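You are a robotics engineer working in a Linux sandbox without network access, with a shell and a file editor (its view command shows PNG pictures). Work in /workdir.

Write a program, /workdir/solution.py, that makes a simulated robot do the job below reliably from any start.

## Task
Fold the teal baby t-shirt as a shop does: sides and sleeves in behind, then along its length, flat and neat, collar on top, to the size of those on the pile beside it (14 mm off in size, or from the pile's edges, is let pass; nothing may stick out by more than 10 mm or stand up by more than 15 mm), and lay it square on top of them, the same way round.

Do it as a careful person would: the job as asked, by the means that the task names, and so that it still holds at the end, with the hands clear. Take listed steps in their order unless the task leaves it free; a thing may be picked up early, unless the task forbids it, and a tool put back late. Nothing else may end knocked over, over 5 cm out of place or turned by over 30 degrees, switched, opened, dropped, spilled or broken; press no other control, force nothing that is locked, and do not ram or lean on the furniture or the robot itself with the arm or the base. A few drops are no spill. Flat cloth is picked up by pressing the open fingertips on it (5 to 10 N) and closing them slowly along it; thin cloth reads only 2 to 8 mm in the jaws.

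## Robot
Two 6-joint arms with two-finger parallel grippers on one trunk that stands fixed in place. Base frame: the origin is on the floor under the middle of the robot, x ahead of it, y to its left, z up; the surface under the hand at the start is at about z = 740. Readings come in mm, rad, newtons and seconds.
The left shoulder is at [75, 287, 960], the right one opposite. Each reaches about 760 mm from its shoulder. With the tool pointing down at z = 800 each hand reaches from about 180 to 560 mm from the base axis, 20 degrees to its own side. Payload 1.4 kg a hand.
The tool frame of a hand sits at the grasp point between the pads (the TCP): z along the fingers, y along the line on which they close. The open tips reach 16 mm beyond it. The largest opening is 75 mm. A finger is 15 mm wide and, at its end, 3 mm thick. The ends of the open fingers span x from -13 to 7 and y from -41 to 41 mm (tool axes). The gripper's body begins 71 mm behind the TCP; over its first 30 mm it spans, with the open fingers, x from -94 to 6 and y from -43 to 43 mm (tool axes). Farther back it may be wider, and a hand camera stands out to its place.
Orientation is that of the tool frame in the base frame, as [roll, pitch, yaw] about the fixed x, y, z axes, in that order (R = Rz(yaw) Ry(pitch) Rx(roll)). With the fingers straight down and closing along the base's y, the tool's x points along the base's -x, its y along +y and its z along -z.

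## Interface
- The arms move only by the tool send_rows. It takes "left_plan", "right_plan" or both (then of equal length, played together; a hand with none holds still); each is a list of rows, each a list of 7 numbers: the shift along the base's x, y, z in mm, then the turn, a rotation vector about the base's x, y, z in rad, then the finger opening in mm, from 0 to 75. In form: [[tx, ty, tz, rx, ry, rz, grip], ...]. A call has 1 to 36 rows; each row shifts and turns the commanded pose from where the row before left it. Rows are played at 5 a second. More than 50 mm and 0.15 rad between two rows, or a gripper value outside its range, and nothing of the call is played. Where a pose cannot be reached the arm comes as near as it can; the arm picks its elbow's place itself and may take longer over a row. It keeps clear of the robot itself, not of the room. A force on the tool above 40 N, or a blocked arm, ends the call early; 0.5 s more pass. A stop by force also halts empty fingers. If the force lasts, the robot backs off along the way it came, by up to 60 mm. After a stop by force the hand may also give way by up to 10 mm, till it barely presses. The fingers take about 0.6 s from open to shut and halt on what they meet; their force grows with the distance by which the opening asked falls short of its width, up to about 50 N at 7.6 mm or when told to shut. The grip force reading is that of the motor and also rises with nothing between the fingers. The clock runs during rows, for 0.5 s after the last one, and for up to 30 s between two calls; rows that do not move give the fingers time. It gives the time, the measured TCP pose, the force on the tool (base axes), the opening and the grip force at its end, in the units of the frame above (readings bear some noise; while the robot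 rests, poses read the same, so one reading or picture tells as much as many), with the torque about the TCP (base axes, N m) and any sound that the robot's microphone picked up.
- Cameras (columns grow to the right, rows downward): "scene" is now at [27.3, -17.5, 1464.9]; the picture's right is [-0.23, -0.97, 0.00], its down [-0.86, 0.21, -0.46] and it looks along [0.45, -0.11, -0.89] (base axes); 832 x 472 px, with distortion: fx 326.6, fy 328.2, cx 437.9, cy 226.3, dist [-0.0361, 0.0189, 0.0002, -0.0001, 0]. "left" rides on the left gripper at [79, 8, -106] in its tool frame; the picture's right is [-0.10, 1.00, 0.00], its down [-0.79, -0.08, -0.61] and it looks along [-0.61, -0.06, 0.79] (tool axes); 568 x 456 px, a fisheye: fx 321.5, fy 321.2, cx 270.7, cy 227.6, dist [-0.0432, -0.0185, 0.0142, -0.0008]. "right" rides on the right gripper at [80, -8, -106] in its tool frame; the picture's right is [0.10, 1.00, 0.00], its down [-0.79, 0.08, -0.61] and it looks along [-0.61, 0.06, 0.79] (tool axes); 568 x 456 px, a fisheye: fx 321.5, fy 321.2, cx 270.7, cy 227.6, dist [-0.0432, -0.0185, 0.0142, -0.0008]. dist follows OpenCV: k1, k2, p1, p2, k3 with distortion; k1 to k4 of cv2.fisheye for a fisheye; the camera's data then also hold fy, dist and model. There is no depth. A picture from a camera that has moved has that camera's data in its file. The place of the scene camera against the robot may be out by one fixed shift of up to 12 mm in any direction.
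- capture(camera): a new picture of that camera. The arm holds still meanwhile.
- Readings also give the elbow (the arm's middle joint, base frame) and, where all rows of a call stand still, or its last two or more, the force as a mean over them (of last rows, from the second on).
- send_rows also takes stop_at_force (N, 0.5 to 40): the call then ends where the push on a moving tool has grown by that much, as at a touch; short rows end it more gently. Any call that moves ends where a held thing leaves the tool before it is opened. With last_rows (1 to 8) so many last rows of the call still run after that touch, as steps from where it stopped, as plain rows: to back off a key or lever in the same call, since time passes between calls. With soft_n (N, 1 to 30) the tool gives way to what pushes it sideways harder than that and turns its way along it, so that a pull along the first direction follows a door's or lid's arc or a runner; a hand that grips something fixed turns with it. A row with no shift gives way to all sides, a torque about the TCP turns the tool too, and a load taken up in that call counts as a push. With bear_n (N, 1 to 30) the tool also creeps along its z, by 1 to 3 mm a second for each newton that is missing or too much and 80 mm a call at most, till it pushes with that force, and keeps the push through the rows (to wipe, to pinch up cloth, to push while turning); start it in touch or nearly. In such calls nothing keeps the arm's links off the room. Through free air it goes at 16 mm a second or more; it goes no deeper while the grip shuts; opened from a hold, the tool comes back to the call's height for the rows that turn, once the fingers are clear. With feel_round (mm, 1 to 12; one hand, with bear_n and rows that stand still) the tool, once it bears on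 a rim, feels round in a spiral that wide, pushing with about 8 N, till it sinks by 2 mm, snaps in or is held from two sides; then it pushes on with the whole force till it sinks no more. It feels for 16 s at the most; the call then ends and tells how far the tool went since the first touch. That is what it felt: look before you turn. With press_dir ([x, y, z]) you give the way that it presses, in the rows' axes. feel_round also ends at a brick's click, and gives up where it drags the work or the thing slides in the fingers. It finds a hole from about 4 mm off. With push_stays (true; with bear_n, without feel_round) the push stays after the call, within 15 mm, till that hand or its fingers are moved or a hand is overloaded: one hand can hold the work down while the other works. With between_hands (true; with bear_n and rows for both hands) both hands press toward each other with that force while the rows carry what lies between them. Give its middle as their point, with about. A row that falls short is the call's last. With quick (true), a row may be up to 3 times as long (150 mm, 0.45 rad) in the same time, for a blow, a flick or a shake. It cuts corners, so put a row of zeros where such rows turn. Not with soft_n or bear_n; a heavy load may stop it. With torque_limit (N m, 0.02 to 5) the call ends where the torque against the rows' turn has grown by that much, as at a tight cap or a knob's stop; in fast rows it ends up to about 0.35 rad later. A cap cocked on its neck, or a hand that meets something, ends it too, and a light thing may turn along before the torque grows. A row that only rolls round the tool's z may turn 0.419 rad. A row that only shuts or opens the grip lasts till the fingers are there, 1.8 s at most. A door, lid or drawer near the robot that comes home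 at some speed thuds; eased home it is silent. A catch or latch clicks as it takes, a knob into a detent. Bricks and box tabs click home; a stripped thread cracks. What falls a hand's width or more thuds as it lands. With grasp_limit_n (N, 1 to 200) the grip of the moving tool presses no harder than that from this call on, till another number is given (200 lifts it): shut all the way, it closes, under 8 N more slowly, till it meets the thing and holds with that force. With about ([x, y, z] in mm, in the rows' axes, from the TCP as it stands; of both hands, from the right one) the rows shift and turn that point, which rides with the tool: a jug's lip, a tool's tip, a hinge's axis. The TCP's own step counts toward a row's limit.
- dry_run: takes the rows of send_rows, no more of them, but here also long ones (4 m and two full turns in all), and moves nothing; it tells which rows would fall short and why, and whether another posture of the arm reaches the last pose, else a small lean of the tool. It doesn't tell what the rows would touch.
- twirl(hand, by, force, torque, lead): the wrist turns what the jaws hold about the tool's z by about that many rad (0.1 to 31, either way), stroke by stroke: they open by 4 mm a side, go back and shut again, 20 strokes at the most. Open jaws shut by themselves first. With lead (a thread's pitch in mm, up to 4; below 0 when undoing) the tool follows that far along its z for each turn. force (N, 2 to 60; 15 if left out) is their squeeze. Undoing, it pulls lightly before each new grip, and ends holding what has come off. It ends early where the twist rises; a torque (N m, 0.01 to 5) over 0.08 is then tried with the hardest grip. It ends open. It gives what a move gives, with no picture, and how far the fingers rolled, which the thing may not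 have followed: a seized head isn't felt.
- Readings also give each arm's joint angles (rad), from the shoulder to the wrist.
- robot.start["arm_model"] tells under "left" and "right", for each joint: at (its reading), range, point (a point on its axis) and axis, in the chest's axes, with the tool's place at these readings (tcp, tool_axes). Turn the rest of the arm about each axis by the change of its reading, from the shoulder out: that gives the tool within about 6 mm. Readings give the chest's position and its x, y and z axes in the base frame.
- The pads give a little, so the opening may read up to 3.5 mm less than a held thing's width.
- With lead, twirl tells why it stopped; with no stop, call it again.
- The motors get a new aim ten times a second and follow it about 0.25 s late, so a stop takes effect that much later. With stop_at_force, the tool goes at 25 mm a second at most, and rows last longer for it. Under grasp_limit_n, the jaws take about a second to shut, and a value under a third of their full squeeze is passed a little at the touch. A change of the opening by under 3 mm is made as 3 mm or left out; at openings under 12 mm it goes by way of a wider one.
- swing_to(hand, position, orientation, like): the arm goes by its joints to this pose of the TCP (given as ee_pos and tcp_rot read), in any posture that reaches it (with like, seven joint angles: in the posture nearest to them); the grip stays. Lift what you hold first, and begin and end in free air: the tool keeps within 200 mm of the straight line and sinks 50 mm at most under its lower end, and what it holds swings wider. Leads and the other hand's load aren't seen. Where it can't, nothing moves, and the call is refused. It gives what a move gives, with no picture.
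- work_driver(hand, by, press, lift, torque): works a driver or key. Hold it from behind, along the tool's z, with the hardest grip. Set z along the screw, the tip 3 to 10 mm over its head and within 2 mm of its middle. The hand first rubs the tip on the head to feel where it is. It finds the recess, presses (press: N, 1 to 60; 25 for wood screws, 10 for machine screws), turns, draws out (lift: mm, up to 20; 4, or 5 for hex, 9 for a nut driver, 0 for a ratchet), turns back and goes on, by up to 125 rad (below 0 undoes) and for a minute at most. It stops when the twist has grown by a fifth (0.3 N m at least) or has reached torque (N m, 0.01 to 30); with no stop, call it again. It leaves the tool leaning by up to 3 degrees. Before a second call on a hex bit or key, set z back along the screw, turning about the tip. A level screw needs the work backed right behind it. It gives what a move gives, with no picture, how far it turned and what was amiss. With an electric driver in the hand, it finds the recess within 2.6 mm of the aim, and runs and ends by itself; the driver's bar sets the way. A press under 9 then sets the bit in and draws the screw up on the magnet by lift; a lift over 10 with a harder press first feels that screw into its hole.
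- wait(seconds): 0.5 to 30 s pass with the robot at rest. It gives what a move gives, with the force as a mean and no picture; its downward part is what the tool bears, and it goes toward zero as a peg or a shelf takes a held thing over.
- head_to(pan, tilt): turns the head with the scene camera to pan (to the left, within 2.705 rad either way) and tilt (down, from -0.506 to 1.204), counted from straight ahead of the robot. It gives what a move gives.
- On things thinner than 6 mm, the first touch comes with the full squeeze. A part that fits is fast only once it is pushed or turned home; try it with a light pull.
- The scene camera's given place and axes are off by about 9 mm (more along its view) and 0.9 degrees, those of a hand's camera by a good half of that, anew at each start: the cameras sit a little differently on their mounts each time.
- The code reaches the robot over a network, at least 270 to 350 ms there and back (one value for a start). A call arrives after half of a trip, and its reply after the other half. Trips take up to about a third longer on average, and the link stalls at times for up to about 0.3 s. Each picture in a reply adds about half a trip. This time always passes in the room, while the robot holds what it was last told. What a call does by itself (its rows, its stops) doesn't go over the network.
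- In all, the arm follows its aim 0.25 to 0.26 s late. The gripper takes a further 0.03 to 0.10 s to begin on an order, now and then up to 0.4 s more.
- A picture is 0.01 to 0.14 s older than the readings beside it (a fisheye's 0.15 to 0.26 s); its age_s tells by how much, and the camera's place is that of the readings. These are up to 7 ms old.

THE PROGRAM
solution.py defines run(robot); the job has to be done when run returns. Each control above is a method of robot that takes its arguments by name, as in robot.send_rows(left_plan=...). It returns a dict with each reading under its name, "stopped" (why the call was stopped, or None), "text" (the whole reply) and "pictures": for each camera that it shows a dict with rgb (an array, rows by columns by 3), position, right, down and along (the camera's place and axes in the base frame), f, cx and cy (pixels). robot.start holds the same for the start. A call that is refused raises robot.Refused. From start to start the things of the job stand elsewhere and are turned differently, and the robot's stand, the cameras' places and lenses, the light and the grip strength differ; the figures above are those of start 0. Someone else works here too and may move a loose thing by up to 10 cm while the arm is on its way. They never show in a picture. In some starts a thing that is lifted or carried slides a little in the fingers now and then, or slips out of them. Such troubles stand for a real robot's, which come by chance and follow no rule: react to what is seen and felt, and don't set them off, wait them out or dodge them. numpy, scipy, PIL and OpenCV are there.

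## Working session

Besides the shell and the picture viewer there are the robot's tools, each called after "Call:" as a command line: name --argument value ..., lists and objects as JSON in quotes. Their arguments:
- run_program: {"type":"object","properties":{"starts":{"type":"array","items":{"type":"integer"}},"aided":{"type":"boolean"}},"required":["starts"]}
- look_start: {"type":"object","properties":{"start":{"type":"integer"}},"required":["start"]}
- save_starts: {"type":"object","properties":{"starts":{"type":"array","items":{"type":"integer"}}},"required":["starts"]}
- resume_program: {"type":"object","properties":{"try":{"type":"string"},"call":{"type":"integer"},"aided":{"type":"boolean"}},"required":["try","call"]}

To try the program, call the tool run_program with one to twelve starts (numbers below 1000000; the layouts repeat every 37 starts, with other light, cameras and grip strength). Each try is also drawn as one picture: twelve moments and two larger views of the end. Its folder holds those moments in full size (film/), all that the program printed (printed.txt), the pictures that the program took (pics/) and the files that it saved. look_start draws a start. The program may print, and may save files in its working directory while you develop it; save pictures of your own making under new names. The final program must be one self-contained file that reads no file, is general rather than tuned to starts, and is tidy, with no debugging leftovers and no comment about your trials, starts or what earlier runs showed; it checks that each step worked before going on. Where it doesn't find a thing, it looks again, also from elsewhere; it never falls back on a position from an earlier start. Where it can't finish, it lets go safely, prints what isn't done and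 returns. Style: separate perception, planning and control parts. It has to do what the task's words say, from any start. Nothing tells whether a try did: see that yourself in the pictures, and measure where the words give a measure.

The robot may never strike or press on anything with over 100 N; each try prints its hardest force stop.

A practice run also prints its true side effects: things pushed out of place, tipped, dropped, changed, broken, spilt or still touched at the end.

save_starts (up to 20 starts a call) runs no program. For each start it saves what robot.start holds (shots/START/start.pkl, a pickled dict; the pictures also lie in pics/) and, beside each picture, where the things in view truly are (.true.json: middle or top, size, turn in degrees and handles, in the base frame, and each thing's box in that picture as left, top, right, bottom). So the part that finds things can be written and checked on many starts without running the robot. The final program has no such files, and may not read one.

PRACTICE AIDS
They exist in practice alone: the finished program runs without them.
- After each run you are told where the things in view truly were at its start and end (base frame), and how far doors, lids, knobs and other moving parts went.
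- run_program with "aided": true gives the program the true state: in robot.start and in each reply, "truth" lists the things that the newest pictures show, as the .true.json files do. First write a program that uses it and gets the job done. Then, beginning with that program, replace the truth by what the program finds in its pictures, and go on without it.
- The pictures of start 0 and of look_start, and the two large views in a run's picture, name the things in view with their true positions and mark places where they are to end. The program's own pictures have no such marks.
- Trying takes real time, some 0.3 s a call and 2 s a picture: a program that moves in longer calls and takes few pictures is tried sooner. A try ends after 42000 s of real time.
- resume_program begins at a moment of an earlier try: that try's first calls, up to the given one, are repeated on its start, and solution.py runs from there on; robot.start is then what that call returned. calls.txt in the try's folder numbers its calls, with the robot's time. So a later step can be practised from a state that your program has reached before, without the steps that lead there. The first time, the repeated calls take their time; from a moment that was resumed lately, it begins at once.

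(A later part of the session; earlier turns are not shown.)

```bash
cd /workdir/dev; cat a_geom.py b_see.py
```

```text
"""Folds a baby t-shirt as a shop does and lays it on the pile beside it.

The shirt lies face down with its collar away from the robot. The hands first look at it to learn where they really
are. They fold in one side, then the other, and bring the hem over to the collar. Two fingertips turn this packet round;
both hands turn it face up, take it by its sides and lay it on the pile, and one pats it flat.
Lengths are in mm, angles in rad.
"""
import time  # DEV
from collections import namedtuple
from copy import copy

import cv2
import numpy as np
from scipy.ndimage import gaussian_filter1d, map_coordinates, minimum_filter1d
from scipy.optimize import least_squares
from scipy.spatial.transform import Rotation
from scipy.stats import theilslopes

# ---------------------------------------------------------------------------------------------------- geometry

HANDS = ("left", "right")
SIDE = {"left": 1.0, "right": -1.0}
UP = np.array([0.0, 0.0, 1.0])
TABLE_Z = 740.0
PILE_TOP = 40.0
TIP = np.array([2.0, 0.0, 16.0])
DEG = np.pi / 180
FINGERS_DOWN = np.diag([-1.0, 1.0, -1.0])


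class Trouble(Exception):
    """The job cannot go on."""


class Again(Trouble):
    """A step did not work, but may be begun anew."""


def other(hand):
    return "right" if hand == "left" else "left"


def unit(v):
    return np.asarray(v, float) / np.maximum(np.linalg.norm(v, axis=-1, keepdims=True), 1e-9)


def dot(a, b):
    return (a * b).sum(-1, keepdims=True)


def level(xy):
    return np.array([xy[0], xy[1], 0.0])


def heading(angle):
    return np.array([np.cos(angle), np.sin(angle)])


def wrapped(angle):
    return (angle + np.pi) % (2 * np.pi) - np.pi


def closing_line(angles):
    return heading(angles[0] + np.pi / 2)


def at_height(xy, height):
    return np.array([xy[0], xy[1], TABLE_Z + height])


def tool_axes(angles):
    """angles: yaw, lean, tilt. Fingers down, leant forward about the closing line, tilted left, then turned."""
    turns = np.asarray(angles, float)[..., [1, 2, 0]] * [-1, 1, 1]
    return Rotation.from_euler("yxz", turns).as_matrix() @ FINGERS_DOWN


def tool_angles(axes):
    return Rotation.from_matrix(axes @ FINGERS_DOWN).as_euler("yxz")[[2, 0, 1]] * [1, -1, 1]


def turn_between(a, b):
    return Rotation.from_matrix(b @ a.T).as_rotvec()


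class Frame:
    """A place and heading on the table: u runs toward the collar, v to the left."""

    def __init__(self, origin, angle):
        self.origin, self.angle = np.array(origin[:2], float), float(angle)
        self.u, self.v = heading(angle), heading(angle + np.pi / 2)

    def turned(self, uv):
        uv = np.asarray(uv, float)
        return uv[..., :1] * self.u + uv[..., 1:2] * self.v

    def world(self, uv):
        return self.origin + self.turned(uv)

    def local(self, xy):
        d = np.asarray(xy, float)[..., :2] - self.origin
        return np.stack([d @ self.u, d @ self.v], -1)


class Pose:
    """The point between the fingertips, the tool's angles and the opening."""

    def __init__(self, tip, angles, grip):
        self.tip, self.angles, self.grip = np.array(tip, float), np.array(angles, float), float(grip)
        self.axes = tool_axes(self.angles)

    @property
    def tcp(self):
        return self.tip - self.axes @ TIP

    def moved(self, shift=(0, 0, 0), grip=None):
        return Pose(self.tip + shift, self.angles, self.grip if grip is None else grip)

    def toward(self, goal, share):
        return Pose(*(a + share * (b - a) for a, b in
                      ((self.tip, goal.tip), (self.angles, goal.angles), (self.grip, goal.grip))))


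SHOULDER = {"left": np.array([60.0, 300.0, 960.0]), "right": np.array([60.0, -300.0, 960.0])}
UPPER_ARM, FOREARM = 264.0, 252.3


def slope(v, out):
    return np.arctan2(v[:, 2:], dot(v, out))


def arm_chain(hand, tips, axes):
    """For many poses of the tool: the directions of the six joints' axes from the shoulder out, and a point on each."""
    x, z = axes[:, :, 0], axes[:, :, 2]
    knuckle = tips - axes @ TIP - 44 * x - 169.9 * z
    out = unit((knuckle - SHOULDER[hand]) * [1, 1, 0])
    across = np.cross(UP, out)
    link = unit(z - dot(z, across) * across)
    wrist, shoulder = knuckle - 70.4 * link, SHOULDER[hand] + 20 * out
    span = np.linalg.norm(wrist - shoulder, axis=1, keepdims=True)
    rise = slope(wrist - shoulder, out) + np.arccos(
        np.clip((UPPER_ARM ** 2 + span ** 2 - FOREARM ** 2) / (2 * UPPER_ARM * span), -1, 1))
    elbow = shoulder + UPPER_ARM * (np.cos(rise) * out + np.sin(rise) * UP)
    return (np.stack([UP + 0 * out, across, across, across, np.cross(across, link), z], 1),
            np.stack([shoulder - 20 * out, shoulder, elbow, wrist, knuckle, knuckle], 1))


def turned_joints(hand, tips, axes, turns):
    """The poses that the tool takes if every joint turns on by so much."""
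    directions, points = arm_chain(hand, tips, axes)
    steps = Rotation.from_rotvec((directions * turns[:, None]).reshape(-1, 3)).as_matrix().reshape(-1, 6, 3, 3)
    for k in reversed(range(6)):
        tips = points[:, k] + np.einsum("nij,nj->ni", steps[:, k], tips - points[:, k])
        axes = steps[:, k] @ axes
    return tips, axes


class ArmError:
    """How an arm really stands against its readings: an offset of each joint, and a shift of the whole."""

    def __init__(self, hand, turns, shift):
        self.hand, self.turns, self.shift = hand, turns, shift

    def real(self, tips, axes):
        tips, axes = turned_joints(self.hand, tips, axes, self.turns)
        return tips + self.shift, axes

    def read(self, tips, axes):
        return turned_joints(self.hand, tips - self.shift, axes, -self.turns)


def convert(mapping, poses):
    tips, axes = mapping(np.array([p.tip for p in poses]), np.array([p.axes for p in poses]))
    return [Pose(tip, tool_angles(turned), p.grip) for tip, turned, p in zip(tips, axes, poses)]


# -------------------------------------------------------------------------------------------------- perception

def mirrored(half):
    half = np.array(half, float)
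    return np.vstack([half, half[::-1] * [1, -1]])


SHIRT = mirrored([(0, 134.5), (206, 134.5), (191, 173), (260, 216), (267, 214), (301, 158), (345.5, 56), (355, 45),
                  (344, 22), (342, 8)])
STRIP = mirrored([(0, 78), (336, 78), (346, 54), (354, 45), (345, 22)])
FOLDED = mirrored([(-90, 0), (-86, 62), (-64, 70), (-19, 78), (51, 81), (68, 74), (74, 52), (82, 44), (75, 25)])
PILE_SIZE = np.array([178.0, 163.0])
TABLE_AREA = (100, -420), (880, 650)
HEAD_POSES = (0.2, 1.05), (0.55, 1.0), (-0.2, 1.0)


class View:
    """A picture and the camera that took it."""

    def __init__(self, picture):
        self.rgb = cv2.GaussianBlur(picture["rgb"].astype(np.float32), (0, 0), 0.6)
        self.place = np.array(picture["position"], float)
        self.axes = np.array([picture[name] for name in ("right", "down", "along")], float)
        self.lens = picture

    def pixels(self, points):
        x, y, z = np.moveaxis((np.asarray(points, float) - self.place) @ self.axes.T, -1, 0)
        k = self.lens["dist"]
        if self.lens["model"] == "fisheye":
            radius = np.maximum(np.hypot(x, y), 1e-9)
            angle = np.arctan2(radius, z)
            scale = angle * np.polyval([k[3], k[2], k[1], k[0], 1], angle ** 2) / radius
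            u, v = x * scale, y * scale
        else:
            a, b = x / np.maximum(z, 1.0), y / np.maximum(z, 1.0)
            square = a * a + b * b
            scale = np.polyval([k[4], k[1], k[0], 1], square)
            u = a * scale + 2 * k[2] * a * b + k[3] * (square + 2 * a * a)
            v = b * scale + 2 * k[3] * a * b + k[2] * (square + 2 * b * b)
        return np.stack([self.lens["cx"] + self.lens["f"] * u, self.lens["cy"] + self.lens["fy"] * v], -1)

    def fingertip_offset(self, pose):
        """A hand camera sits a little off its stated place: the fingertips in its picture tell how far, or None."""
        def seen(points):
            return self.pixels(pose.tcp + np.array(points, float) @ pose.axes.T)

        stencil = np.zeros(self.rgb.shape[:2], np.float32)
        for margin, weight in ((3.0, -1.0), (0.0, 1.0)):
            for side in (1, -1):
                wedge = [(6, -margin, 11 + 2 * margin), (6, 2.5 + margin, 11 + 2 * margin),
                         (6, 10 + margin, -11), (-2, -margin, -8)]
                corners = seen([(x, side * (pose.grip / 2 + y), z) for x, y, z in wedge])
                cv2.fillPoly(stencil, [np.round(corners * 16).astype(np.int32)], weight, shift=4)
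        left, top, wide, tall = cv2.boundingRect((stencil != 0).astype(np.uint8))
        slack = 26
        window = self.rgb[top - slack:top + tall + slack, left - slack:left + wide + slack]
        plain = ~is_teal(window)
        dark = plain & (window[..., 0] < np.percentile(window[..., 0][plain], [10, 90]).mean())
        score = cv2.matchTemplate(dark.astype(np.float32), stencil[top:top + tall, left:left + wide], cv2.TM_CCORR)
        _, best, _, shift = cv2.minMaxLoc(cv2.GaussianBlur(score, (0, 0), 1.0))
        if best < 0.45 * (stencil > 0).sum():
            return None
        return (slack - np.array(shift)) * np.linalg.norm(pose.tip - self.place) / self.lens["f"]


def tealness(rgb):
    return (rgb[..., 1] - rgb[..., 0]) / (rgb[..., 1] + rgb[..., 0] + 8)


def warmth(rgb):
    return (rgb[..., 0] - rgb[..., 2]) / (rgb[..., 0] + rgb[..., 2] + 8)


def is_teal(rgb):
    return (tealness(rgb) > 0.1) & (warmth(rgb) < -0.05)


def is_yellow(rgb):
    green = (2 * rgb[..., 1] - rgb[..., 0] - rgb[..., 2]) / (rgb.sum(-1) + 12)
    return (green > 0.055) & (warmth(rgb) > 0.2)


class Patch:
    """A coloured thing seen from above: the outline of its largest piece, and the points and outward normals of
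    all its rim that is its own and not that of an arm in front of it."""

    def __init__(self, outline, points, normals):
        self.outline, self.points, self.normals = outline, points, normals
        self.centre = centroid(outline)

    def rim(self, keep=slice(None)):
        return self.points[keep], self.normals[keep]

    def box(self, angle):
        """The frame of the smallest box around it, headed as near to this angle as may be."""
        middle, _, degrees = cv2.minAreaRect(self.outline.astype(np.float32))
        return Frame(middle, angle + wrapped(4 * (degrees * DEG - angle)) / 4)

    def crease(self, frame, side):
        """How far one side's edge lies from the shirt's middle, near the hem and near the shoulder (nan if hidden)."""
        u, v = (frame.local(self.points) * [1, SIDE[side]]).T
        on_edge = (SIDE[side] * self.normals @ frame.v > 0.9) & (v > 40)
        stretches = [v[on_edge & (low < u) & (u < high)] for low, high in ((8, 100), (235, 325))]
        return np.array([np.median(found) if len(found) > 10 else np.nan for found in stretches])


def outward(outline):
    return unit(np.roll(outline, -4, 0) - np.roll(outline, 4, 0))[:, ::-1] * [-1, 1]


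def centroid(polygon):
    moments = cv2.moments(polygon.astype(np.float32))
    return np.array([moments["m10"], moments["m01"]]) / moments["m00"]


class TopView:
    """The level plane at one height, redrawn from a view at a pixel a millimetre."""

    def __init__(self, view, low, high, height):
        self.low = np.round(low)
        x, y = np.meshgrid(np.arange(self.low[0], high[0]), np.arange(self.low[1], high[1]))
        where = view.pixels(np.dstack([x, y, np.full_like(x, TABLE_Z + height)])).astype(np.float32)
        self.rgb = cv2.remap(view.rgb, where, None, cv2.INTER_LINEAR)

    def colour(self, points):
        where = (np.asarray(points) - self.low).astype(np.float32)
        return cv2.remap(self.rgb, where.reshape(1, -1, 2), None, cv2.INTER_LINEAR).reshape(where.shape[:-1] + (3,))

    def patch(self, is_colour):
        mask = cv2.morphologyEx(is_colour(self.rgb).astype(np.uint8), cv2.MORPH_OPEN, np.ones((3, 3), np.uint8))
        contours = cv2.findContours(mask, cv2.RETR_EXTERNAL, cv2.CHAIN_APPROX_NONE)[0]
        pieces = []
        for contour in sorted(contours, key=cv2.contourArea, reverse=True):
            if cv2.contourArea(contour) > (300 if pieces else 1500):
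                points = gaussian_filter1d(contour[:, 0] + self.low, 1.5, axis=0, mode="wrap")
                normals = outward(points)
                pieces.append((points + 0.5 * normals, normals))
        if not pieces:
            return None
        points, normals = map(np.vstack, zip(*pieces))
        beyond = self.colour(points + 5.5 * normals)
        wood = ((warmth(beyond) > max(0.55 * np.percentile(warmth(beyond), 80), 0.08))
                & (beyond[:, 0] > 0.5 * np.percentile(beyond[:, 0], 80)))
        own = minimum_filter1d(wood, 7, mode="wrap")
        return Patch(pieces[0][0], points[own], normals[own])


Fit = namedtuple("Fit", "frame share scale")


def distance_map(shape):
    """A function that tells how far points lie outside a polygon."""
    low = np.floor(shape.min(0)) - 100
    inside = np.zeros((2 * np.ptp(shape, axis=0) + 400).astype(int)[::-1], np.uint8)
    cv2.fillPoly(inside, [np.round((shape - low) * 32).astype(np.int32)], 1, shift=4)
    depth = cv2.distanceTransform(1 - inside, cv2.DIST_L2, 5) - cv2.distanceTransform(inside, cv2.DIST_L2, 5)
    depth = cv2.GaussianBlur(depth.astype(float) / 2, (0, 0), 1.5)
    return lambda uv, order=1: map_coordinates(depth, np.moveaxis(2 * (uv - low), -1, 0)[::-1], order=order, mode="nearest")


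def match(shape, rim, guess, reach, turn, scale=0.0):
    """The frame in which a polygon best fits a rim, near a guess, and the share of the rim that then fits."""
    if len(rim[0]) < 30:
        return Fit(guess, 0.0, 1.0)
    outside = distance_map(shape)
    every = max(len(rim[0]) // 120, 1)
    points, normals = rim[0][::every], rim[1][::every]
    probes = guess.local(np.vstack([points + 3 * normals, points - 3 * normals]))
    wanted, pivot = np.repeat([3.0, -3.0], len(points)), probes.mean(0)

    def misfit(x, order):
        x = np.atleast_2d(x)[:, None]
        d = (probes - pivot) * (1 + x[..., 3:4])
        cos, sin = np.cos(x[..., 2]), np.sin(x[..., 2])
        turned = np.stack([cos * d[..., 0] - sin * d[..., 1], sin * d[..., 0] + cos * d[..., 1]], -1)
        return outside(pivot + x[..., :2] + turned, order) - wanted

    steps = np.arange(-(reach // 5), reach // 5 + 1) * 5.0
    turns = np.arange(-(turn // 0.07), turn // 0.07 + 1) * 0.07
    tries = np.stack(np.meshgrid(steps, steps, turns, [0.0]), -1).reshape(-1, 4)
    doubt = np.array([reach, reach, turn, max(scale, 1e-5)]) / 4
    costs = np.minimum(misfit(tries, 0) ** 2, 64).mean(1) + 0.1 * ((tries / doubt) ** 2).sum(1)
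    x = least_squares(lambda x: np.append(misfit(x, 1)[0], x / doubt), tries[np.argmin(costs)],
                      bounds=(-5 * doubt, 5 * doubt), loss="soft_l1", f_scale=2.0, x_scale=doubt, max_nfev=25).x
    frame = Frame((0, 0), guess.angle - x[2])
    frame.origin = guess.world(pivot) - frame.world(pivot + x[:2])
    return Fit(frame, float((abs(misfit(x, 1)) < 4).mean()), 1 + x[3])


def table_edges(top, middle):
    """The table's far and right edges: where the wood's colour ends, beyond the things that lie on it."""
    wood = np.where(is_teal(top.rgb) | is_yellow(top.rgb), np.nan, warmth(top.rgb))
    column, row = np.round(middle - top.low).astype(int)

    def drop(lines):
        profile = np.ma.median(np.ma.masked_invalid(lines), axis=0).filled(np.nanmedian(lines))
        return int(np.argmin(gaussian_filter1d(profile, 4, order=1)))

    far = column + drop(wood[max(row - 150, 0):row + 300:6, column:])
    right = row - drop(wood[row::-1, max(far - 260, 0):far - 20:6].T)
    return top.low[0] + far, top.low[1] + right


Sighting = namedtuple("Sighting", "camera view pose")  # pose: as the hand that bears the camera reads it

# How far things may be off: an arm's joints, and a camera's place and axes (along and about its own axes).
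JOINT_DOUBT = np.array([0.6, 0.7, 1.0, 3.5, 2.5, 2.5]) * DEG
MOUNT_DOUBT = {"scene": np.array([10, 10, 12, DEG, DEG, DEG]),
               **dict.fromkeys(HANDS, np.array([4, 4, 6, 0.5 * DEG, 0.5 * DEG, 0.4 * DEG]))}


class Calibration:
    """Where the arms and the cameras really are. It is made from 36 numbers, each in units of its doubt."""

    def __init__(self, x=np.zeros(36)):
        self.mounts = {camera: doubt * x[6 * k:6 * k + 6] for k, (camera, doubt) in enumerate(MOUNT_DOUBT.items())}
        self.errors = {}
        for hand, y in zip(HANDS, x[18:].reshape(2, 9)):
            # An arm reads its place best with the fingers down, straight ahead of its shoulder; there it only sags.
            ahead, turns = SHOULDER[hand] + [405, 0, -100], JOINT_DOUBT * y[:6]
            astray = turned_joints(hand, ahead[None], FINGERS_DOWN[None], turns)[0][0] - ahead
            self.errors[hand] = ArmError(hand, turns, [3, 0, -4] + 2.5 * y[6:] - astray)

    def cameras(self, camera, sightings):
        """The real places and axes of one camera in some of its pictures."""
        places, axes = np.array([s.view.place for s in sightings]), np.array([s.view.axes for s in sightings])
        places = places + self.mounts[camera][:3] @ axes
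        axes = Rotation.from_rotvec(-self.mounts[camera][3:]).as_matrix() @ axes
        if camera not in HANDS:
            return places, axes
        tips, tools = np.array([s.pose.tip for s in sightings]), np.array([s.pose.axes for s in sightings])
        real_tips, real_tools = self.errors[camera].real(tips, tools)
        turns = real_tools @ tools.swapaxes(1, 2)
        return real_tips + np.einsum("nij,nj->ni", turns, places - tips), axes @ turns.swapaxes(1, 2)

    def view(self, sighting):
        view = copy(sighting.view)
        (view.place,), (view.axes,) = self.cameras(sighting.camera, [sighting])
        return view


def rim_rays(view, centre):
    """The lines of sight to the flat shirt's rim in the camera's axes, and how much each is to be trusted."""
    patch = TopView(view, centre - 340, centre + 340, 2).patch(is_teal)
    points = np.array([at_height(xy, 2) for xy in patch.points[::6]] if patch else []).reshape(-1, 3)
    pixels = view.pixels(points)
    rays = points[((pixels > 6) & (pixels < np.array(view.rgb.shape[1::-1]) - 7)).all(1)] - view.place
    return unit(rays) @ view.axes.T, 1 / (1 + (rays ** 2).sum(1) / abs(rays[:, 2]) / 250)


def fingertip_misfit(calibration, hand, sightings, offsets):
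    """A hand camera's mount must agree with where it sees the fingertips."""
    if not offsets:
        return np.zeros(2)
    tip = sightings[0].view.axes @ (sightings[0].pose.tip - sightings[0].view.place)
    shift = calibration.mounts[hand][:3] + np.cross(calibration.mounts[hand][3:], tip)
    return (shift[:2] - tip[:2] / tip[2] * shift[2] - np.median(offsets, 0)) / 0.7


def calibrate(sightings, guess):
    """The calibration under which all pictures show the flat shirt in one place, and the share of its rim that fits."""
    groups = {camera: [s for s in sightings if s.camera == camera] for camera in MOUNT_DOUBT}
    rims = {camera: [rim_rays(s.view, guess.world([175, 0])) for s in group] for camera, group in groups.items()}
    weights = np.concatenate([weight for rim in rims.values() for _, weight in rim])
    offsets = {h: [o for o in (s.view.fingertip_offset(s.pose) for s in groups[h]) if o is not None] for h in HANDS}
    outside = distance_map(SHIRT)

    def unpack(x):
        return Calibration(x[3:]), Frame(guess.origin + 20 * x[:2], guess.angle + 2 * DEG * x[2])

    def misfit(calibration, frame):
        points = []
        for camera, group in groups.items():
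            for place, axes, (rays, _) in zip(*calibration.cameras(camera, group), rims[camera]):
                rays = rays @ axes
                points.append(place + rays * (TABLE_Z + 2 - place[2]) / rays[:, 2:])
        return outside(frame.local(np.vstack(points)))

    def residuals(x, blur):
        calibration, frame = unpack(x)
        off = misfit(calibration, frame) * weights / blur
        return np.concatenate([x, np.sign(off) * np.sqrt(np.log1p(off ** 2))]
                              + [fingertip_misfit(calibration, h, groups[h], offsets[h]) for h in HANDS])

    x = np.zeros(39)
    for blur in (12, 4, 1):
        x = least_squares(residuals, x, args=(blur,), max_nfev=15, ftol=1e-3).x
    return Calibration(x[3:]), float((abs(misfit(*unpack(x))) < 4).mean())


class Eyes:
    """Takes the pictures and finds the shirt and the pile in them."""

    def __init__(self, robot):
        self.robot, self.calibration, self.last_seen = robot, Calibration(), {}
        robot.head_to(pan=HEAD_POSES[0][0], tilt=HEAD_POSES[0][1])

    def sighting(self, camera, pose=None):
        return Sighting(camera, View(DBG.snap(self.robot, camera)["pictures"][camera]), pose)  # DEV
        return Sighting(camera, View(self.robot.capture(camera=camera)["pictures"][camera]), pose)

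    def glance(self, is_colour, height):
        """The scene picture, and the patch of this colour in it if there is one."""
        view = self.calibration.view(self.sighting("scene"))
        return view, TopView(view, *TABLE_AREA, height).patch(is_colour)

    def find(self, is_colour, height, name):
        """Like a glance, but the head turns elsewhere if the thing isn't there."""
        for pan, tilt in HEAD_POSES[1:] + HEAD_POSES[:1]:
            view, patch = self.glance(is_colour, height)
            if patch:
                self.last_seen[is_colour] = patch.outline, height
                return view, patch
            self.robot.head_to(pan=pan, tilt=tilt)
        raise Trouble(f"the {name} is not to be seen")

    def has_moved(self, is_colour):
        """Whether what the arms leave in sight of a thing's rim is off from where it was last seen."""
        outline, height = self.last_seen[is_colour]
        patch = self.glance(is_colour, height)[1]
        if not patch or len(patch.points) < 100:
            return False
        DBG.p('unmoved', round(100 * (abs(distance_map(outline)(patch.points)) < 7).mean()), len(patch.points))  # DEV
        return (abs(distance_map(outline)(patch.points)) < 7).mean() < 0.6

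    def shirt(self, height):
        return self.find(is_teal, height, "teal shirt")[1]

    def flat_shirt(self):
        """The frame of the shirt as it lies open, and the table's edges."""
        view, patch = self.find(is_teal, 2, "teal shirt")
        fit = match(SHIRT, patch.rim(), Frame(patch.centre - centroid(SHIRT), 0), 30, 0.6, 0.2)
        if fit.share < 0.7:
            raise Trouble("the shirt does not lie flat and open")
        return fit.frame, table_edges(TopView(view, *TABLE_AREA, 0), patch.centre)

    def packet(self, support, angle, shape=None):
        """The folded shirt's frame and outline. It is thick, most of all at its fold: where its rim faces the camera,
        that is seen near its foot, elsewhere near its top. shape: its known outline, in case some of it is hidden."""
        view, patch = self.find(is_teal, support + 8, "teal shirt")
        rough = patch.box(angle)

        def corrected(points, normals):
            rays = (points - view.place[:2]) / (view.place[2] - TABLE_Z - support)
            rise = np.interp(rough.local(points)[:, :1], (-80, 80), (18, 4))
            return points - rays * rise * (dot(normals, rays) > 0)

        patch.outline = corrected(patch.outline, outward(patch.outline))
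        frame = patch.box(angle)
        if shape is not None and len(patch.points) < 0.9 * len(patch.outline):
            return match(shape, (corrected(*patch.rim()), patch.normals), Frame(frame.origin, angle), 40, 0.2).frame, shape
        return frame, frame.local(patch.outline)

    def held_on_pile(self, pile, hold):
        """The middle and the turn, in the pile's frame, of the shirt that a hand still holds at its left edge.
        They are told by the edges that face the camera, and by the hand."""
        outline = pile.local(self.shirt(PILE_TOP + 8).outline)
        u, v = (outline - centroid(outline)).T
        near, right = outline[(u < 0) & (abs(v) < 45)], outline[(v < 0) & (abs(u + 10) < 50)]
        turn = np.arctan(theilslopes(*right.T[::-1])[0] - theilslopes(*near.T)[0]) / 2 + 2 * DEG
        u, v = Frame((0, 0), turn).local(outline).T
        left = Frame((0, 0), turn).local(pile.local(hold))[1] + 20
        return Frame((0, 0), turn).world([np.percentile(u, [4, 99]).mean(), (np.percentile(v, 6) + left) / 2]), turn

    def pile(self):
        outline = self.find(is_yellow, PILE_TOP - 8, "pile")[1].outline
        return match(FOLDED, (outline, outward(outline)), Frame(centroid(outline), 0), 10, 0.8).frame


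def place_shape(shape, patch, angle):
    """Fits a shape to a patch that is seen whole, wherever it lies."""
    return match(shape, patch.rim(), Frame(patch.centre - Frame((0, 0), angle).world(centroid(shape)), angle), 25, 0.3)
```

```bash
cd /workdir/dev; cat c_kin.py; cat s5.py s4.py show.py lg.sh lib.py
```

```text
# ---------------------------------------------------------------------------------------- planning: the arms

# Balls that fill the arm: link (upper arm, forearm, wrist, hand), centre in that link's axes, radius.
BALLS = np.array([(0, 80, 0, 0, 38), (0, 140, 0, 0, 38), (0, 200, 0, 0, 38),
                  (1, 0, 0, 0, 57), (1, 20, 0, 45, 55), (1, 70, 0, 42, 48), (1, 120, 0, 28, 42), (1, 165, 0, 18, 40),
                  (1, 210, 0, 10, 36), (2, 0, 0, 0, 42), (2, 70, 0, 0, 34), (2, 70, 0, 45, 34), (2, 70, 0, 85, 34),
                  (3, 93, 0, -122, 20), (3, 40, 0, -120, 12), (3, -45, 0, -141, 34), (3, -11, 25, -71, 28),
                  (3, -11, -25, -71, 28), (3, -73, 32, -79, 26), (3, -73, -32, -79, 26), (3, -8, 0, -33, 24),
                  (3, 3, 0, 5, 10)], float)
LINK, RADII = BALLS[:, 0].astype(int), BALLS[:, 4]


def posture(hand, tips, axes):
    """For many poses: how far the arm is from its joints' limits, and the centres of balls that fill it."""
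    y, z = axes[:, :, 1], axes[:, :, 2]
    directions, points = arm_chain(hand, tips, axes)
    across, (shoulder, elbow, wrist, knuckle) = directions[:, 1], points[:, 1:5].swapaxes(0, 1)
    out, link = np.cross(across, UP), unit(knuckle - wrist)
    span = np.linalg.norm(wrist - shoulder, axis=1, keepdims=True)
    pitch = slope(wrist - elbow, out) - slope(link, out) - 0.24
    unrolled = unit(across - dot(across, z) * z)
    roll = np.arctan2(dot(np.cross(y, unrolled), z), dot(unrolled, y))
    slack = np.hstack([508 - span, span - 110, 200 * (1.52 - abs(pitch)), 200 * (2.02 - abs(roll)),
                       200 * (1.4 - abs(np.arcsin(np.clip(dot(z, across), -1, 1))))]).min(1)
    along = np.stack([unit(elbow - shoulder), unit(wrist - elbow), link], 1)
    sideways = np.broadcast_to(across[:, None], along.shape)
    frames = np.concatenate([np.stack([along, sideways, np.cross(along, sideways)], -1), axes[:, None]], 1)
    origins = np.stack([shoulder, elbow, wrist, tips - axes @ TIP], 1)
    return slack, origins[:, LINK] + (frames[:, LINK] * BALLS[:, None, 1:4]).sum(-1)


def gaps(balls, others, mine=slice(None), theirs=slice(None)):
    a, b = balls[:, mine], others[:, theirs]
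    square = dot(a, a) + dot(b, b).swapaxes(1, 2) - 2 * a @ b.swapaxes(1, 2)
    return np.sqrt(np.maximum(square, 0)) - RADII[mine, None] - RADII[theirs]


class Room:
    """What the arms keep clear of: the robot's own shelf, the table, the wall and the cupboard on the right.
    doubt: how far an arm may be from where it is thought to be."""

    def __init__(self, far, right, errors, doubt=0.0):
        self.far, self.right, self.errors, self.doubt = far, right, errors, doubt

    def clearance(self, hand, balls):
        x, y, z = np.moveaxis(balls, -1, 0)
        cupboard = np.hypot(np.maximum(self.far - 355 - x, 0), np.maximum(y - self.right + 62, 0))
        furniture = (np.minimum(cupboard, self.far - x) - RADII).min(1) - 14
        table = (z - TABLE_Z - RADII)[:, :-2].min(1) - 18
        beyond = np.stack([x - 157, abs(y) - 430, abs(z - 830) - 32])
        shelf = np.linalg.norm(np.maximum(beyond, 0), axis=0) + np.minimum(beyond.max(0), 0)
        foot = np.hypot(np.hypot(x - 60, y - SHOULDER[hand][1]), np.maximum(z - 1000, 0)) - 54
        shelf[:, -2:] -= 12
        body = (np.minimum(shelf, foot) - RADII)[:, LINK >= 2].min(1)
        fold = gaps(balls, balls, LINK == 3, LINK == 0).min((1, 2)) - 5
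        return [furniture - self.doubt, table - self.doubt / 2, body - self.doubt / 2, fold]

    def limits(self, poses):
        arms = {hand: posture(hand, *pose) for hand, pose in poses.items()}
        spare = [row for hand, (slack, balls) in arms.items() for row in [slack] + self.clearance(hand, balls)]
        if len(arms) == 2:
            apart, arm = gaps(arms["left"][1], arms["right"][1]) - self.doubt, LINK < 3
            spare += [apart[:, arm].min((1, 2)) - 12, apart[:, :, arm].min((1, 2)) - 12,
                      apart[:, ~arm][:, :, ~arm].min((1, 2)) - 8]
        return np.array(spare)

    def spare(self, poses):
        """poses: hand -> (tips, angles). The room to spare in mm, a row for each kind of limit; the limits hold both
        for the arms as they really stand and as the robot reads them."""
        real = {hand: (tips, tool_axes(angles)) for hand, (tips, angles) in poses.items()}
        return np.minimum(self.limits(real), self.limits({hand: self.errors[hand].read(*real[hand]) for hand in real}))

    def spare_along(self, paths):
        return self.spare({hand: (np.array([p.tip for p in path]), np.array([p.angles for p in path]))
                           for hand, path in paths.items()})


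def blend(way, t):
    """The weights of a way's points at the shares t of its length."""
    length = np.concatenate([[0], np.cumsum(np.linalg.norm(np.diff(way, axis=0), axis=1) + 1e-6)])
    return np.stack([np.interp(t * length[-1], length, column) for column in np.eye(len(way))], -1)


class Move:
    """A hand's wished way from one pose to another, and how freely the planner may depart from it.
    sweep: how far along its closing line the hand stands from the start before it has pinched.
    yawing: the least and the most by which the yaw at the start may depart."""

    def __init__(self, start, goal, free_start=(0, 0, 0), free_goal=(0, 0, 0), roam=0.0, way=None, sweep=0.0,
                 yawing=(-np.pi, np.pi)):
        self.start, self.goal, self.grip = start, goal, goal.grip
        self.roam, self.sweep, self.yawing = roam, sweep, yawing
        self.freedom = np.array([free_start, free_goal, (0.3, 0.25, 0.25)], float)
        self.way = np.array([start.tip, goal.tip] if way is None else way, float)

    def at(self, t, x):
        """Tips and angles at the shares t of the way, for each row of departures x."""
        tips = blend(self.way, t) @ self.way
        t = t[None, :, None]
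        bump = 4 * t * (1 - t)
        first, last, middle = (self.freedom[k] * x[:, None, 3 * k:3 * k + 3] for k in range(3))
        first[..., 0] = np.clip(first[..., 0], *self.yawing)
        angles = (1 - t) * (self.start.angles + first) + t * (self.goal.angles + last) + bump * middle
        shift = self.roam * x[:, None, 9:12]
        shift[..., 2] = np.maximum(shift[..., 2], 0)
        return tips + bump * shift, angles


class Track:
    """A fixed way with the tool's angles at each of its points, and the changes to them that the planner may make."""

    def __init__(self, way, angles, changes, grip, sweep=0.0):
        self.way, self.angles, self.grip, self.sweep = np.array(way, float), np.array(angles, float), grip, sweep
        self.changes = np.array([np.broadcast_to(change, self.angles.shape) for change in changes])

    def at(self, t, x):
        weights = blend(self.way, t)
        angles = self.angles + np.tensordot(x[:, :len(self.changes)], self.changes, 1)
        return np.tile(weights @ self.way, (len(x), 1, 1)), weights @ angles


def minimise(residuals, size):
    """Damped Gauss-Newton from the wish itself and, if that stays tight, from the best of some samples."""
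    def descend(x):
        for _ in range(18):
            r = residuals(np.vstack([x, x + 0.02 * np.eye(size)]))
            slope = (r[1:] - r[0]) / 0.02
            steps = np.array([np.linalg.solve(slope @ slope.T + damping * np.eye(size), -slope @ r[0])
                              for damping in (0, 3, 30, 300)])
            tries = x + np.vstack([steps, 0.4 * steps])
            costs = (residuals(tries) ** 2).sum(1)
            if costs.min() > 0.99 * (r[0] ** 2).sum() - 1e-3:
                return (r[0] ** 2).sum(), x
            x = tries[np.argmin(costs)]
        return costs.min(), x

    best = descend(np.zeros(size))
    chance = np.random.default_rng(0)
    for side, enough in ((1, 12), (-1, 16), (0, 20), (-1, 30), (1, 40), (-1, 50)):
        if best[0] > enough:
            samples = 0.6 * side * best[1] + chance.normal(size=(100, size))
            seeds = samples[np.argsort((residuals(samples) ** 2).sum(1))[:2]]
            best = min([best] + [descend(x) for x in seeds], key=lambda found: found[0])
    return best[1]


def plan_moves(room, moves, step=42.0, hover=0.0, still=None, count=15):
    """Paths for hands that move together, each from its first pose to its last, at most step mm a row.
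    There is also room to hover that high over both ends. still: the poses of the hands that stay."""
    checks = np.append(np.linspace(0, 1, count), [0, 0, 1])

    def residuals(x):
        poses = {}
        for k, (hand, move) in enumerate(moves.items()):
            tips, angles = move.at(checks, x[:, 12 * k:12 * k + 12])
            yaw = angles[:, -3:-1, :1]
            tips[:, -3:-1] += move.sweep * (np.cos(yaw) * [0, 1, 0] - np.sin(yaw) * [1, 0, 0])
            tips[:, -2:, 2] += hover
            poses[hand] = tips.reshape(-1, 3), angles.reshape(-1, 3)
        for hand, pose in (still or {}).items():
            poses.setdefault(hand, tuple(np.tile(v, (len(x) * len(checks), 1)) for v in (pose.tip, pose.angles)))
        spare = room.spare(poses).T.reshape(len(x), -1)
        return np.hstack([x, np.minimum(spare - 8, 0) / 4 + np.minimum(spare - 2, 0) / 2])

    x = minimise(residuals, 12 * len(moves))

    def ways(t):
        return [np.vstack(move.at(t, x[None, 12 * k:12 * k + 12])) for k, move in enumerate(moves.values())]

    fine = np.linspace(0, 1, 200)
    rows = (np.linalg.norm(np.diff(ways(fine), axis=2), axis=3) / [[step], [0.125]]).max((0, 1))
    rows = np.append(0, np.cumsum(rows + 1e-6))
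    eased = np.linspace(0, 1, max(int(np.ceil(1.15 * rows[-1])), 2) + 1)
    eased = 0.7 * eased + 0.3 * (3 * eased ** 2 - 2 * eased ** 3)
    return {hand: [Pose(*pose, move.grip) for pose in zip(*way)]
            for (hand, move), way in zip(moves.items(), ways(np.interp(eased * rows[-1], rows, fine)))}


def line(start, goal, step=43.0, least=1):
    turn = np.linalg.norm(goal.angles - start.angles)
    count = max(least, int(np.ceil(max(np.linalg.norm(goal.tip - start.tip) / step, turn / 0.13))))
    return [start.toward(goal, (k + 1) / count) for k in range(count)]
"""s5.py RUN SIZE starts: beside, first held, last held, laid, patted"""
from s4 import *
run=sys.argv[1];size=int(sys.argv[2]);rows=[]
for s in map(int,sys.argv[3:]):
    hold=[f for f in snaps(run,s,'flipheld') if 'scene' in f];laid=snaps(run,s,'laid');sl=snaps(run,s,'slid')
    x=L(sl[-1]);c=teal(x)['centre'];P=pframe(x)
    rows.append([pv(sl[-1],size,120,755,Frame(c,P.angle))]+[ov(f,size) for f in [hold[0],hold[-1],laid[0],laid[-1]]])
    for f in (hold[0],laid[-1]): print(s,nums(f))
mosaic(rows)
"""overlay views in the true pile frame"""
from s2 import *
import functools
@functools.lru_cache(None)
def camshift(run,s):
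    x=L(snaps(run,s,'pile')[0]);y=yellow(x)
    o=TopView(View(x['pic']),*TABLE_AREA,PILE_TOP-8).patch(is_yellow).outline
    F=match(FOLDED,(o,outward(o)),Frame(centroid(o),0),10,0.8).frame
    return F.origin-y['centre'][:2],F.angle-(y['yaw']+90)*DEG
def pframe(x):
    y=yellow(x);return Frame(y['centre'][:2],(y['yaw']+90)*DEG)
def ov(f,size=260,w=120,z=796,off=(0,0)):
    run=f.split('runs/')[1][:3];s=int(f.split('start')[1].split('/')[0]);x=L(f);t=teal(x)
    try: P=pframe(x)
    except Exception: l=LAY[s%37];P=Frame(l['pile'],l['pang'])
    P=Frame(P.world(off),P.angle)
    d,a=camshift(run,s);Q=Frame(P.origin+d,P.angle)
    im=pv(f,size,w,z,Q)
    def px(uv): uv=np.atleast_2d(uv);return np.stack([(w-uv[:,1]),(w-uv[:,0])],-1)*size/(2*w)
    cv2.polylines(im,[np.round(px([(89,81.5),(89,-81.5),(-89,-81.5),(-89,81.5)])*16).astype(np.int32)],True,(255,255,0),1,cv2.LINE_AA,4)
    if t:
        for key,c in (('corners',(255,0,0)),('own_corners',(0,0,255)),('neck',(255,255,255)),('centre',(0,0,0))):
            for q in px(P.local(np.atleast_2d(t[key])[:,:2])): cv2.circle(im,tuple(int(v) for v in q),2,c,-1)
    return im
def nums(f):
    x=L(f);t=teal(x);P=pframe(x)
    return 'c %s neck %s corners %s top %d'%(P.local(t['centre'][:2]).round(),P.local(t['neck'][:2]).round(),str(P.local(np.array(t['corners'])[:,:2]).round().tolist()).replace('.0',''),t['top_z'])
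if __name__=='__main__':
    run=sys.argv[1];size=int(sys.argv[2]);rows=[]
    for s in map(int,sys.argv[3:]):
        laid=snaps(run,s,'laid');rows.append([ov(f,size) for f in laid[:5]])
        for f in laid: print(s,nums(f))
    mosaic(rows)
"""show.py RUN PATTERN [starts] : mosaics of snapshots"""
import sys,glob
from cam import *
def snaps(run,s,pat): return sorted(glob.glob(f'/workdir/runs/{run}_start{s}/snap_*{pat}*.pkl'))
def L(f): return pickle.load(open(f,'rb'))
def teal(x):
    for t in x.get('truth') or []:
        if 'teal' in t['name']: return t
def gam(im,g=.75): return (255*(im/255.)**g).astype(np.uint8)
def lab(im,t):
    im=np.ascontiguousarray(im);cv2.putText(im,t,(3,14),0,.5,(255,255,255),1,cv2.LINE_AA);return im
def top(f,w=300,h=420,res=1.2,c=None,z=745):
    x=L(f);c=c if c is not None else teal(x)['centre']
    return lab(gam(ortho(x['pic'],z,c[0]-h/2-10,c[0]+h/2-10,c[1]-w/2,c[1]+w/2,res)),f.split('start',1)[1].replace('/snap','')[:-10])
def hand(f,crop=(90,400,110,470),s=1):
    im=L(f)['pic']['rgb'][::-1,::-1][crop[0]:crop[1],crop[2]:crop[3]]
    return lab(gam(cv2.resize(im,None,fx=s,fy=s,interpolation=cv2.INTER_AREA)),f.split('start',1)[1].replace('/snap','')[:-4])
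def mosaic(rows,name='/workdir/dev/m.png'):
    H=[max(i.shape[0] for i in r) for r in rows if r];rows=[r for r in rows if r];W=max(sum(i.shape[1] for i in r) for r in rows)
    M=np.zeros((sum(H),W,3),np.uint8);y=0
    for r,h in zip(rows,H):
        x=0
        for i in r: M[y:y+i.shape[0],x:x+i.shape[1]]=i;x+=i.shape[1]
        y+=h
    save(name,M)
def near(f,c=None,r=80,size=256):
    x=L(f);t=teal(x);c=np.array(c if c is not None else t['centre'],float);px=project(x['pic'],c[None])[0].astype(int)
    im=np.pad(x['pic']['rgb'],((r,r),(r,r),(0,0)))[px[1]:px[1]+2*r,px[0]:px[0]+2*r]
    if 'scene' not in f: im=im[::-1,::-1]
    return lab(gam(cv2.resize(im,(size,size),interpolation=cv2.INTER_CUBIC)),f.split('start',1)[1].replace('/snap','')[:-4]+(' %d'%t['top_z'] if t else ''))
#!/bin/bash
# lg.sh RUN START [pattern]
grep -E "${3:-HELD|FOLDED|PINCH|PACKET|PILE|SHOVED|ROLL|LAID|RESULT|FINAL|AGAIN|GIVE UP|STOP|REACH|Error}" /workdir/runs/$1_start$2/log.txt | sed -E 's/^ +//; s/\. /  /g; s/ +/ /g' | cut -c1-${W:-150}
import os
for f in ('a_geom.py','b_see.py','c_kin.py'): exec(open('/workdir/dev/'+f).read())
from show import *
LAY={int(k):v for k,v in json.load(open('/workdir/dev/layouts.json')).items()}
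np.set_printoptions(precision=1,suppress=True,linewidth=200)
def rpose(r,h):
    ax=Rotation.from_euler('xyz',r[h+'_tcp_rot']).as_matrix();return Pose(r[h+'_ee_pos']+ax@TIP,tool_angles(ax),r[h+'_opening'])
def tv_im(tv,polys=(),pts=()):
    im=np.ascontiguousarray(gam(tv.rgb.clip(0,255)))
    for p,c in polys: cv2.polylines(im,[np.round((p-tv.low)*16).astype(np.int32)],True,c,1,cv2.LINE_AA,4)
    for p,c in pts:
        for q in np.atleast_2d(p): cv2.circle(im,tuple(int(v) for v in np.round(q-tv.low)),1,c,-1)
    return np.ascontiguousarray(im.transpose(1,0,2)[::-1,::-1])
```

```bash
cd /workdir/dev; for s in 2 30; do echo == $s; sed -n '/ROLL/,/HOLDING/p' ../runs/033_start$s/log.txt | cut -c1-170; done; echo == 5;  sed -n '/ROLL/,/HOLDING/p' ../runs/033_start5/log.txt | cut -c1-170; echo == 9;  sed -n '/ROLL/,/HOLDING/p' ../runs/033_start9/log.txt | cut -c1-170; ls ../runs/033_start30 | grep snap | tail -22
```

```text
== 2
ROLL 22 [-7. 40. 31.] [  0.  38. -30.] [  0.  38. -58.]
 t219.9 w3033 n15 |l tip [500 60 785] err [-3.2 -0.3 2.9] r[-1 0 1] F [-6 8 2] op 49.6 
   TRUE hover [[459, 116, 752], 781, [546, 148, 742]] pile [388, 292, 22]
unmoved 100 172
 t222.4 w3042 n5 |l tip [499 60 767] err [-4.1 0.1 0.7] r[-0 0 0] F [-6 8 2] op 49.6 
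 t226.5 w3095 n20 stop |l tip [501 62 754] err [-2.4 1.5 15.8] r[ 1 -0 0] F [-4 3 2] op 49.6 touch
touch left True -2.2
 t230.7 w3245 n15 bear |l tip [505 78 745] err [6 0.9 1.4] r[ 2 -2 -0] F [ 0 -3 8] op 4.9 
PINCH left 0 4.9 yaw 15 lean 40 tilt 31 open 50.0 z 5.0
 t232.8 w3341 n4 |l tip [503 61 772] err [ 0.3 0 -6 ] r[-0 0 -0] F [ 4 -4 -2] op 53.6 
 t234.5 w3354 n5 |l tip [503 61 763] err [ 0.3 -0.3 -4.5] r[-0 0 -0] F [-4 4 1] op 53.6 
 t237.5 w3363 n20 stop |l tip [504 62 758] err [ 0.6 0.7 18.2] r[ 0 -0 -0] F [ 6 -7 -0] op 53.6 touch
touch left True 0.2
 t241.4 w3478 n16 bear |l tip [503 78 745] err [ 4.8 -1.6 1.4] r[ 1 -2 -0] F [ 2 -6 8] op 3.5 
PINCH left 1 3.5 yaw 15 lean 40 tilt 31 open 54.0 z 5.0
 t243.4 w3546 n4 |l tip [502 61 774] err [-1.2 -2.2 -4.5] r[-1 0 0] F [-7 8 1] op 58.0 
 t245.1 w3553 n5 |l tip [502 60 765] err [-0.8 -2.4 -3.3] r[-1 0 0] F [-0 1 2] op 58.0 
 t248.1 w3562 n20 stop |l tip [502 62 759] err [-0.8 -1 18.8] r[0 0 0] F [-6 6 2] op 58.0 touch
touch left True 0.8
 t252.2 w3641 n17 bear |l tip [503 82 744] err [ 5.5 0.1 -0 ] r[ 1 -2 -0] F [ 2 -7 8] op 4.6 
PINCH left 2 4.6 yaw 15 lean 40 tilt 31 open 58.0 z 3.6
 t258.0 w3860 n23 |l tip [383 348 786] err [-1.3 -1.4 -6.5] r[-1 0 -1] F [-1 -2 3] op 1.7 
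   TRUE flipheld [[429, 246, 779], 809, [528, 185, 753]] pile [385, 301, 20]
HOLDING [ 22.8 -28. ] -14.6 [17. 56.]
== 30
ROLL 22 [ 2. 37. 32.] [ -0.  39. -29.] [ -0.  43. -56.]
 t191.3 w2502 n14 |l tip [539 151 783] err [-3.2 -1.2 0.6] r[-0 0 0] F [-6 4 2] op 50.2 
   TRUE hover [[524, 225, 752], 776, [608, 207, 742]] pile [549, 410, -5]
unmoved 100 118
 t193.8 w2510 n5 |l tip [540 150 769] err [-1.2 -1.7 2.1] r[-1 0 0] F [-0 0 3] op 50.2 
 t197.7 w2566 n20 stop |l tip [540 151 758] err [-1.2 -0.7 19.3] r[ 1 -0 0] F [-5 1 3] op 50.2 touch
touch left True 1.3
 t201.3 w2664 n15 bear |l tip [547 166 743] err [ 3.8 -2.8 -0.9] r[-1 -1 0] F [-0 -5 8] op 4.0 
PINCH left 0 4.0 yaw -4 lean 37 tilt 32 open 50.0 z 2.5
 t203.2 w2740 n4 |l tip [541 155 774] err [-0.5 2.2 -3.5] r[-0 0 0] F [ 1 -1 -3] op 53.7 
 t204.8 w2751 n5 |l tip [542 155 769] err [-0.2 2  0.9] r[-0 0 0] F [0 1 2] op 53.7 
 t208.3 w2761 n20 stop |l tip [541 157 757] err [-0.7 4 17.5] r[ 1 -0 0] F [-1 -2 2] op 53.7 touch
touch left True -0.5
 t212.1 w2822 n16 bear |l tip [546 168 743] err [ 3.2 -3.8 -0.8] r[-0 -1 0] F [ 0 -7 7] op 3.3 
PINCH left 1 3.3 yaw -4 lean 37 tilt 32 open 54.0 z 2.7
 t214.2 w2887 n4 |l tip [543 156 778] err [ 1  1.9 -1 ] r[0 0 0] F [ 6 -3 -4] op 58.3 
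 t215.8 w2923 n5 |l tip [541 156 771] err [-0.4 1.2 1.7] r[0 0 0] F [-0 0 2] op 58.3 
 t218.8 w3013 n20 stop |l tip [541 158 760] err [-1.1 3.4 18.6] r[1 0 0] F [ 4 -4 -0] op 58.1 touch
touch left True 0.6
 t222.9 w3118 n17 bear |l tip [550 170 743] err [ 6.8 -4.1 -0.9] r[-1 -2 -0] F [-1 -2 8] op 2.2 
PINCH left 2 2.2 yaw -4 lean 37 tilt 32 open 58.0 z 2.6
AGAIN the fingers get no hold of the cloth
 t224.8 w3195 n4 |l tip [550 176 748] err [6.9 1.3 6.1] r[ 1 -2 0] F [ 2 -2 3] op 24.0 |r tip [ 198 -219 991] err [0.3 0.9 0.4] r[ 0 -0 1] F [-2 -0 -2] op 40.0 
 t226.3 w3249 n4 |l tip [543 171 783] err [ 0.1 -3 -4.4] r[-1 0 -0] F [ 4 -1 -3] op 24.2 
 t229.6 w3277 n13 |l tip [266 417 962] err [ 0.6 -2.9 -2.8] r[-1 -1 1] F [-3 -3 -2] op 40.3 |r tip [ 197 -219 986] err [-1  0.9 1.3] r[0 0 1] F [ 1 -0 3] op 40.0 
   TRUE pile [[525, 233, 752], 784, [612, 225, 742]] pile [549, 410, -5]
PILE [549.7 412.1] -5.8
   TRUE packet [[525, 233, 752], 784, [612, 225, 742]] pile [549, 410, -5]
PACKET [532.2 232.3] 2.0 [170.6 165.5]
ASTRAY [-4.3  7.4] 7.8
 t234.7 w3324 n14 |l tip [522 229 750] err [ 0.8 -2.5 0.4] r[-1 0 1] F [-0 -1 4] op 72.2 
 t238.5 w3514 n16 bear |l tip [523 224 747] err [-2.8 -7.8 1.9] r[-2 1 1] F [ 8 -3 6] op 71.9 
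 t239.8 w3556 n3 |l tip [525 229 789] err [-0.4 -3.1 -2.5] r[-1 0 1] F [ 1 -0 -4] op 72.2 
 t242.9 w3565 n12 |l tip [266 418 964] err [ 1.3 -1.7 -1.2] r[-1 -1 1] F [ 1 0 -1] op 40.3 
   TRUE slid [[527, 224, 752], 775, [612, 205, 742]] pile [549, 410, -5]
ASTRAY [-3.5 -1.9] -0.6
ROLL 23 [-1. 36. 33.] [-10.  36. -30.] [  7.  35. -50.]
 t247.4 w3580 n14 |l tip [537 151 785] err [ 0.9 -2.6 1.7] r[-1 0 -0] F [ 1 -1 2] op 51.3 
   TRUE hover [[527, 224, 752], 775, [612, 205, 742]] pile [549, 410, -5]
 t249.8 w3588 n5 |l tip [537 152 768] err [ 0.6 -2.1 0.6] r[-1 1 -0] F [ 0 -1 3] op 51.3 
 t253.8 w3603 n20 stop |l tip [537 152 757] err [ 0.7 -1.5 17.4] r[-0 -0 -0] F [-3 -2 2] op 51.0 touch
touch left True -0.6
 t257.4 w3688 n15 bear |l tip [543 168 743] err [ 4.6 -3.1 -0.2] r[-1 -1 -0] F [-0 -5 8] op 5.1 
PINCH left 0 5.1 yaw -6 lean 36 tilt 33 open 51.0 z 3.3
 t263.4 w3944 n24 |l tip [572 467 792] err [-0.2 1.1 -0.9] r[-1 -0 -1] F [-6 -7 2] op 2.2 
   TRUE flipheld [[543, 377, 797], 823, [627, 389, 791]] pile [549, 410, -5]
HOLDING [ 13.3 -13.2] -1.4 [17. 56.]
== 5
ROLL 22 [ 6. 32. 33.] [  7.  31. -29.] [  7.  31. -58.]
 t187.3 w2538 n14 |l tip [581 230 784] err [-3.9 -1.6 1 ] r[-1 -0 0] F [-8 4 4] op 50.5 
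   TRUE hover [[567, 292, 752], 781, [654, 320, 742]] pile [511, 472, 12]
unmoved 100 123
 t189.8 w2547 n5 |l tip [583 231 767] err [-1.8 -0.6 0.1] r[-0 -0 -0] F [-10  5  3] op 50.5 
 t193.3 w2557 n20 stop |l tip [582 232 758] err [-2.8 -0.1 18.5] r[ 1 0 -0] F [ 3 -2 2] op 50.5 touch
touch left True 0.5
 t196.9 w2650 n15 bear |l tip [585 252 745] err [6.6 3.7 2.3] r[ 2 -2 -0] F [ 6 -6 8] op 5.3 
PINCH left 0 5.3 yaw 19 lean 32 tilt 33 open 51.0 z 5.5
 t202.7 w2935 n23 |l tip [485 524 791] err [ 1.8 1.9 -1.7] r[-0 0 -0] F [ 0 -1 4] op 4.9 
   TRUE flipheld [[500, 471, 795], 826, [583, 485, 786]] pile [511, 472, 12]
HOLDING [2.2 0. ] 1.1 [-12.7  54.2]
== 9
ROLL 22 [-10.  40.  31.] [  7.  38. -29.] [  7.  38. -58.]
 t239.8 w3418 n15 |l tip [557 139 781] err [-3.2 -0.5 -2.7] r[-0 -0 -0] F [-0 -0 1] op 54.0 
   TRUE hover [[530, 196, 751], 774, [603, 245, 742]] pile [413, 352, 28]
unmoved 100 138
 t242.3 w3441 n5 |l tip [559 141 764] err [-2  0.9 -3.7] r[-0 -0 -0] F [-9 6 2] op 54.0 
 t244.9 w3483 n20 stop |l tip [558 141 756] err [-2.1 1.1 16.8] r[-0 -0 -0] F [ 4 -4 1] op 54.0 touch
touch left True -1.2
 t248.9 w3572 n16 bear |l tip [563 161 745] err [8.4 3.4 0.9] r[ 3 -2 -0] F [ 4 -6 9] op 7.6 
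PINCH left 0 7.6 yaw 19 lean 40 tilt 31 open 54.0 z 4.5
 t254.6 w3820 n23 |l tip [378 397 788] err [ 1.4 1.7 -4.5] r[ 0 -0 0] F [-0 -1 2] op 6.8 
   TRUE flipheld [[401, 345, 794], 820, [481, 369, 794]] pile [413, 352, 28]
HOLDING [-0.1 -5.6] -11.8 [-12.7  54.2]
snap_32_shut_right.pkl
snap_33_drawn_scene.pkl
snap_34_hemheld_scene.pkl
snap_35_packet_scene.pkl
snap_36_pile_scene.pkl
snap_37_packet_scene.pkl
snap_38_slid_scene.pkl
snap_39_hover_scene.pkl
snap_40_shut_left.pkl
snap_41_shut_left.pkl
snap_42_shut_left.pkl
snap_43_pile_scene.pkl
snap_44_packet_scene.pkl
snap_45_slid_scene.pkl
snap_46_hover_scene.pkl
snap_47_shut_left.pkl
snap_48_flipheld_scene.pkl
snap_49_flipheld_scene.pkl
snap_50_flipheld_scene.pkl
snap_51_laid_scene.pkl
snap_52_laid_scene.pkl
snap_53_side_right.pkl
```

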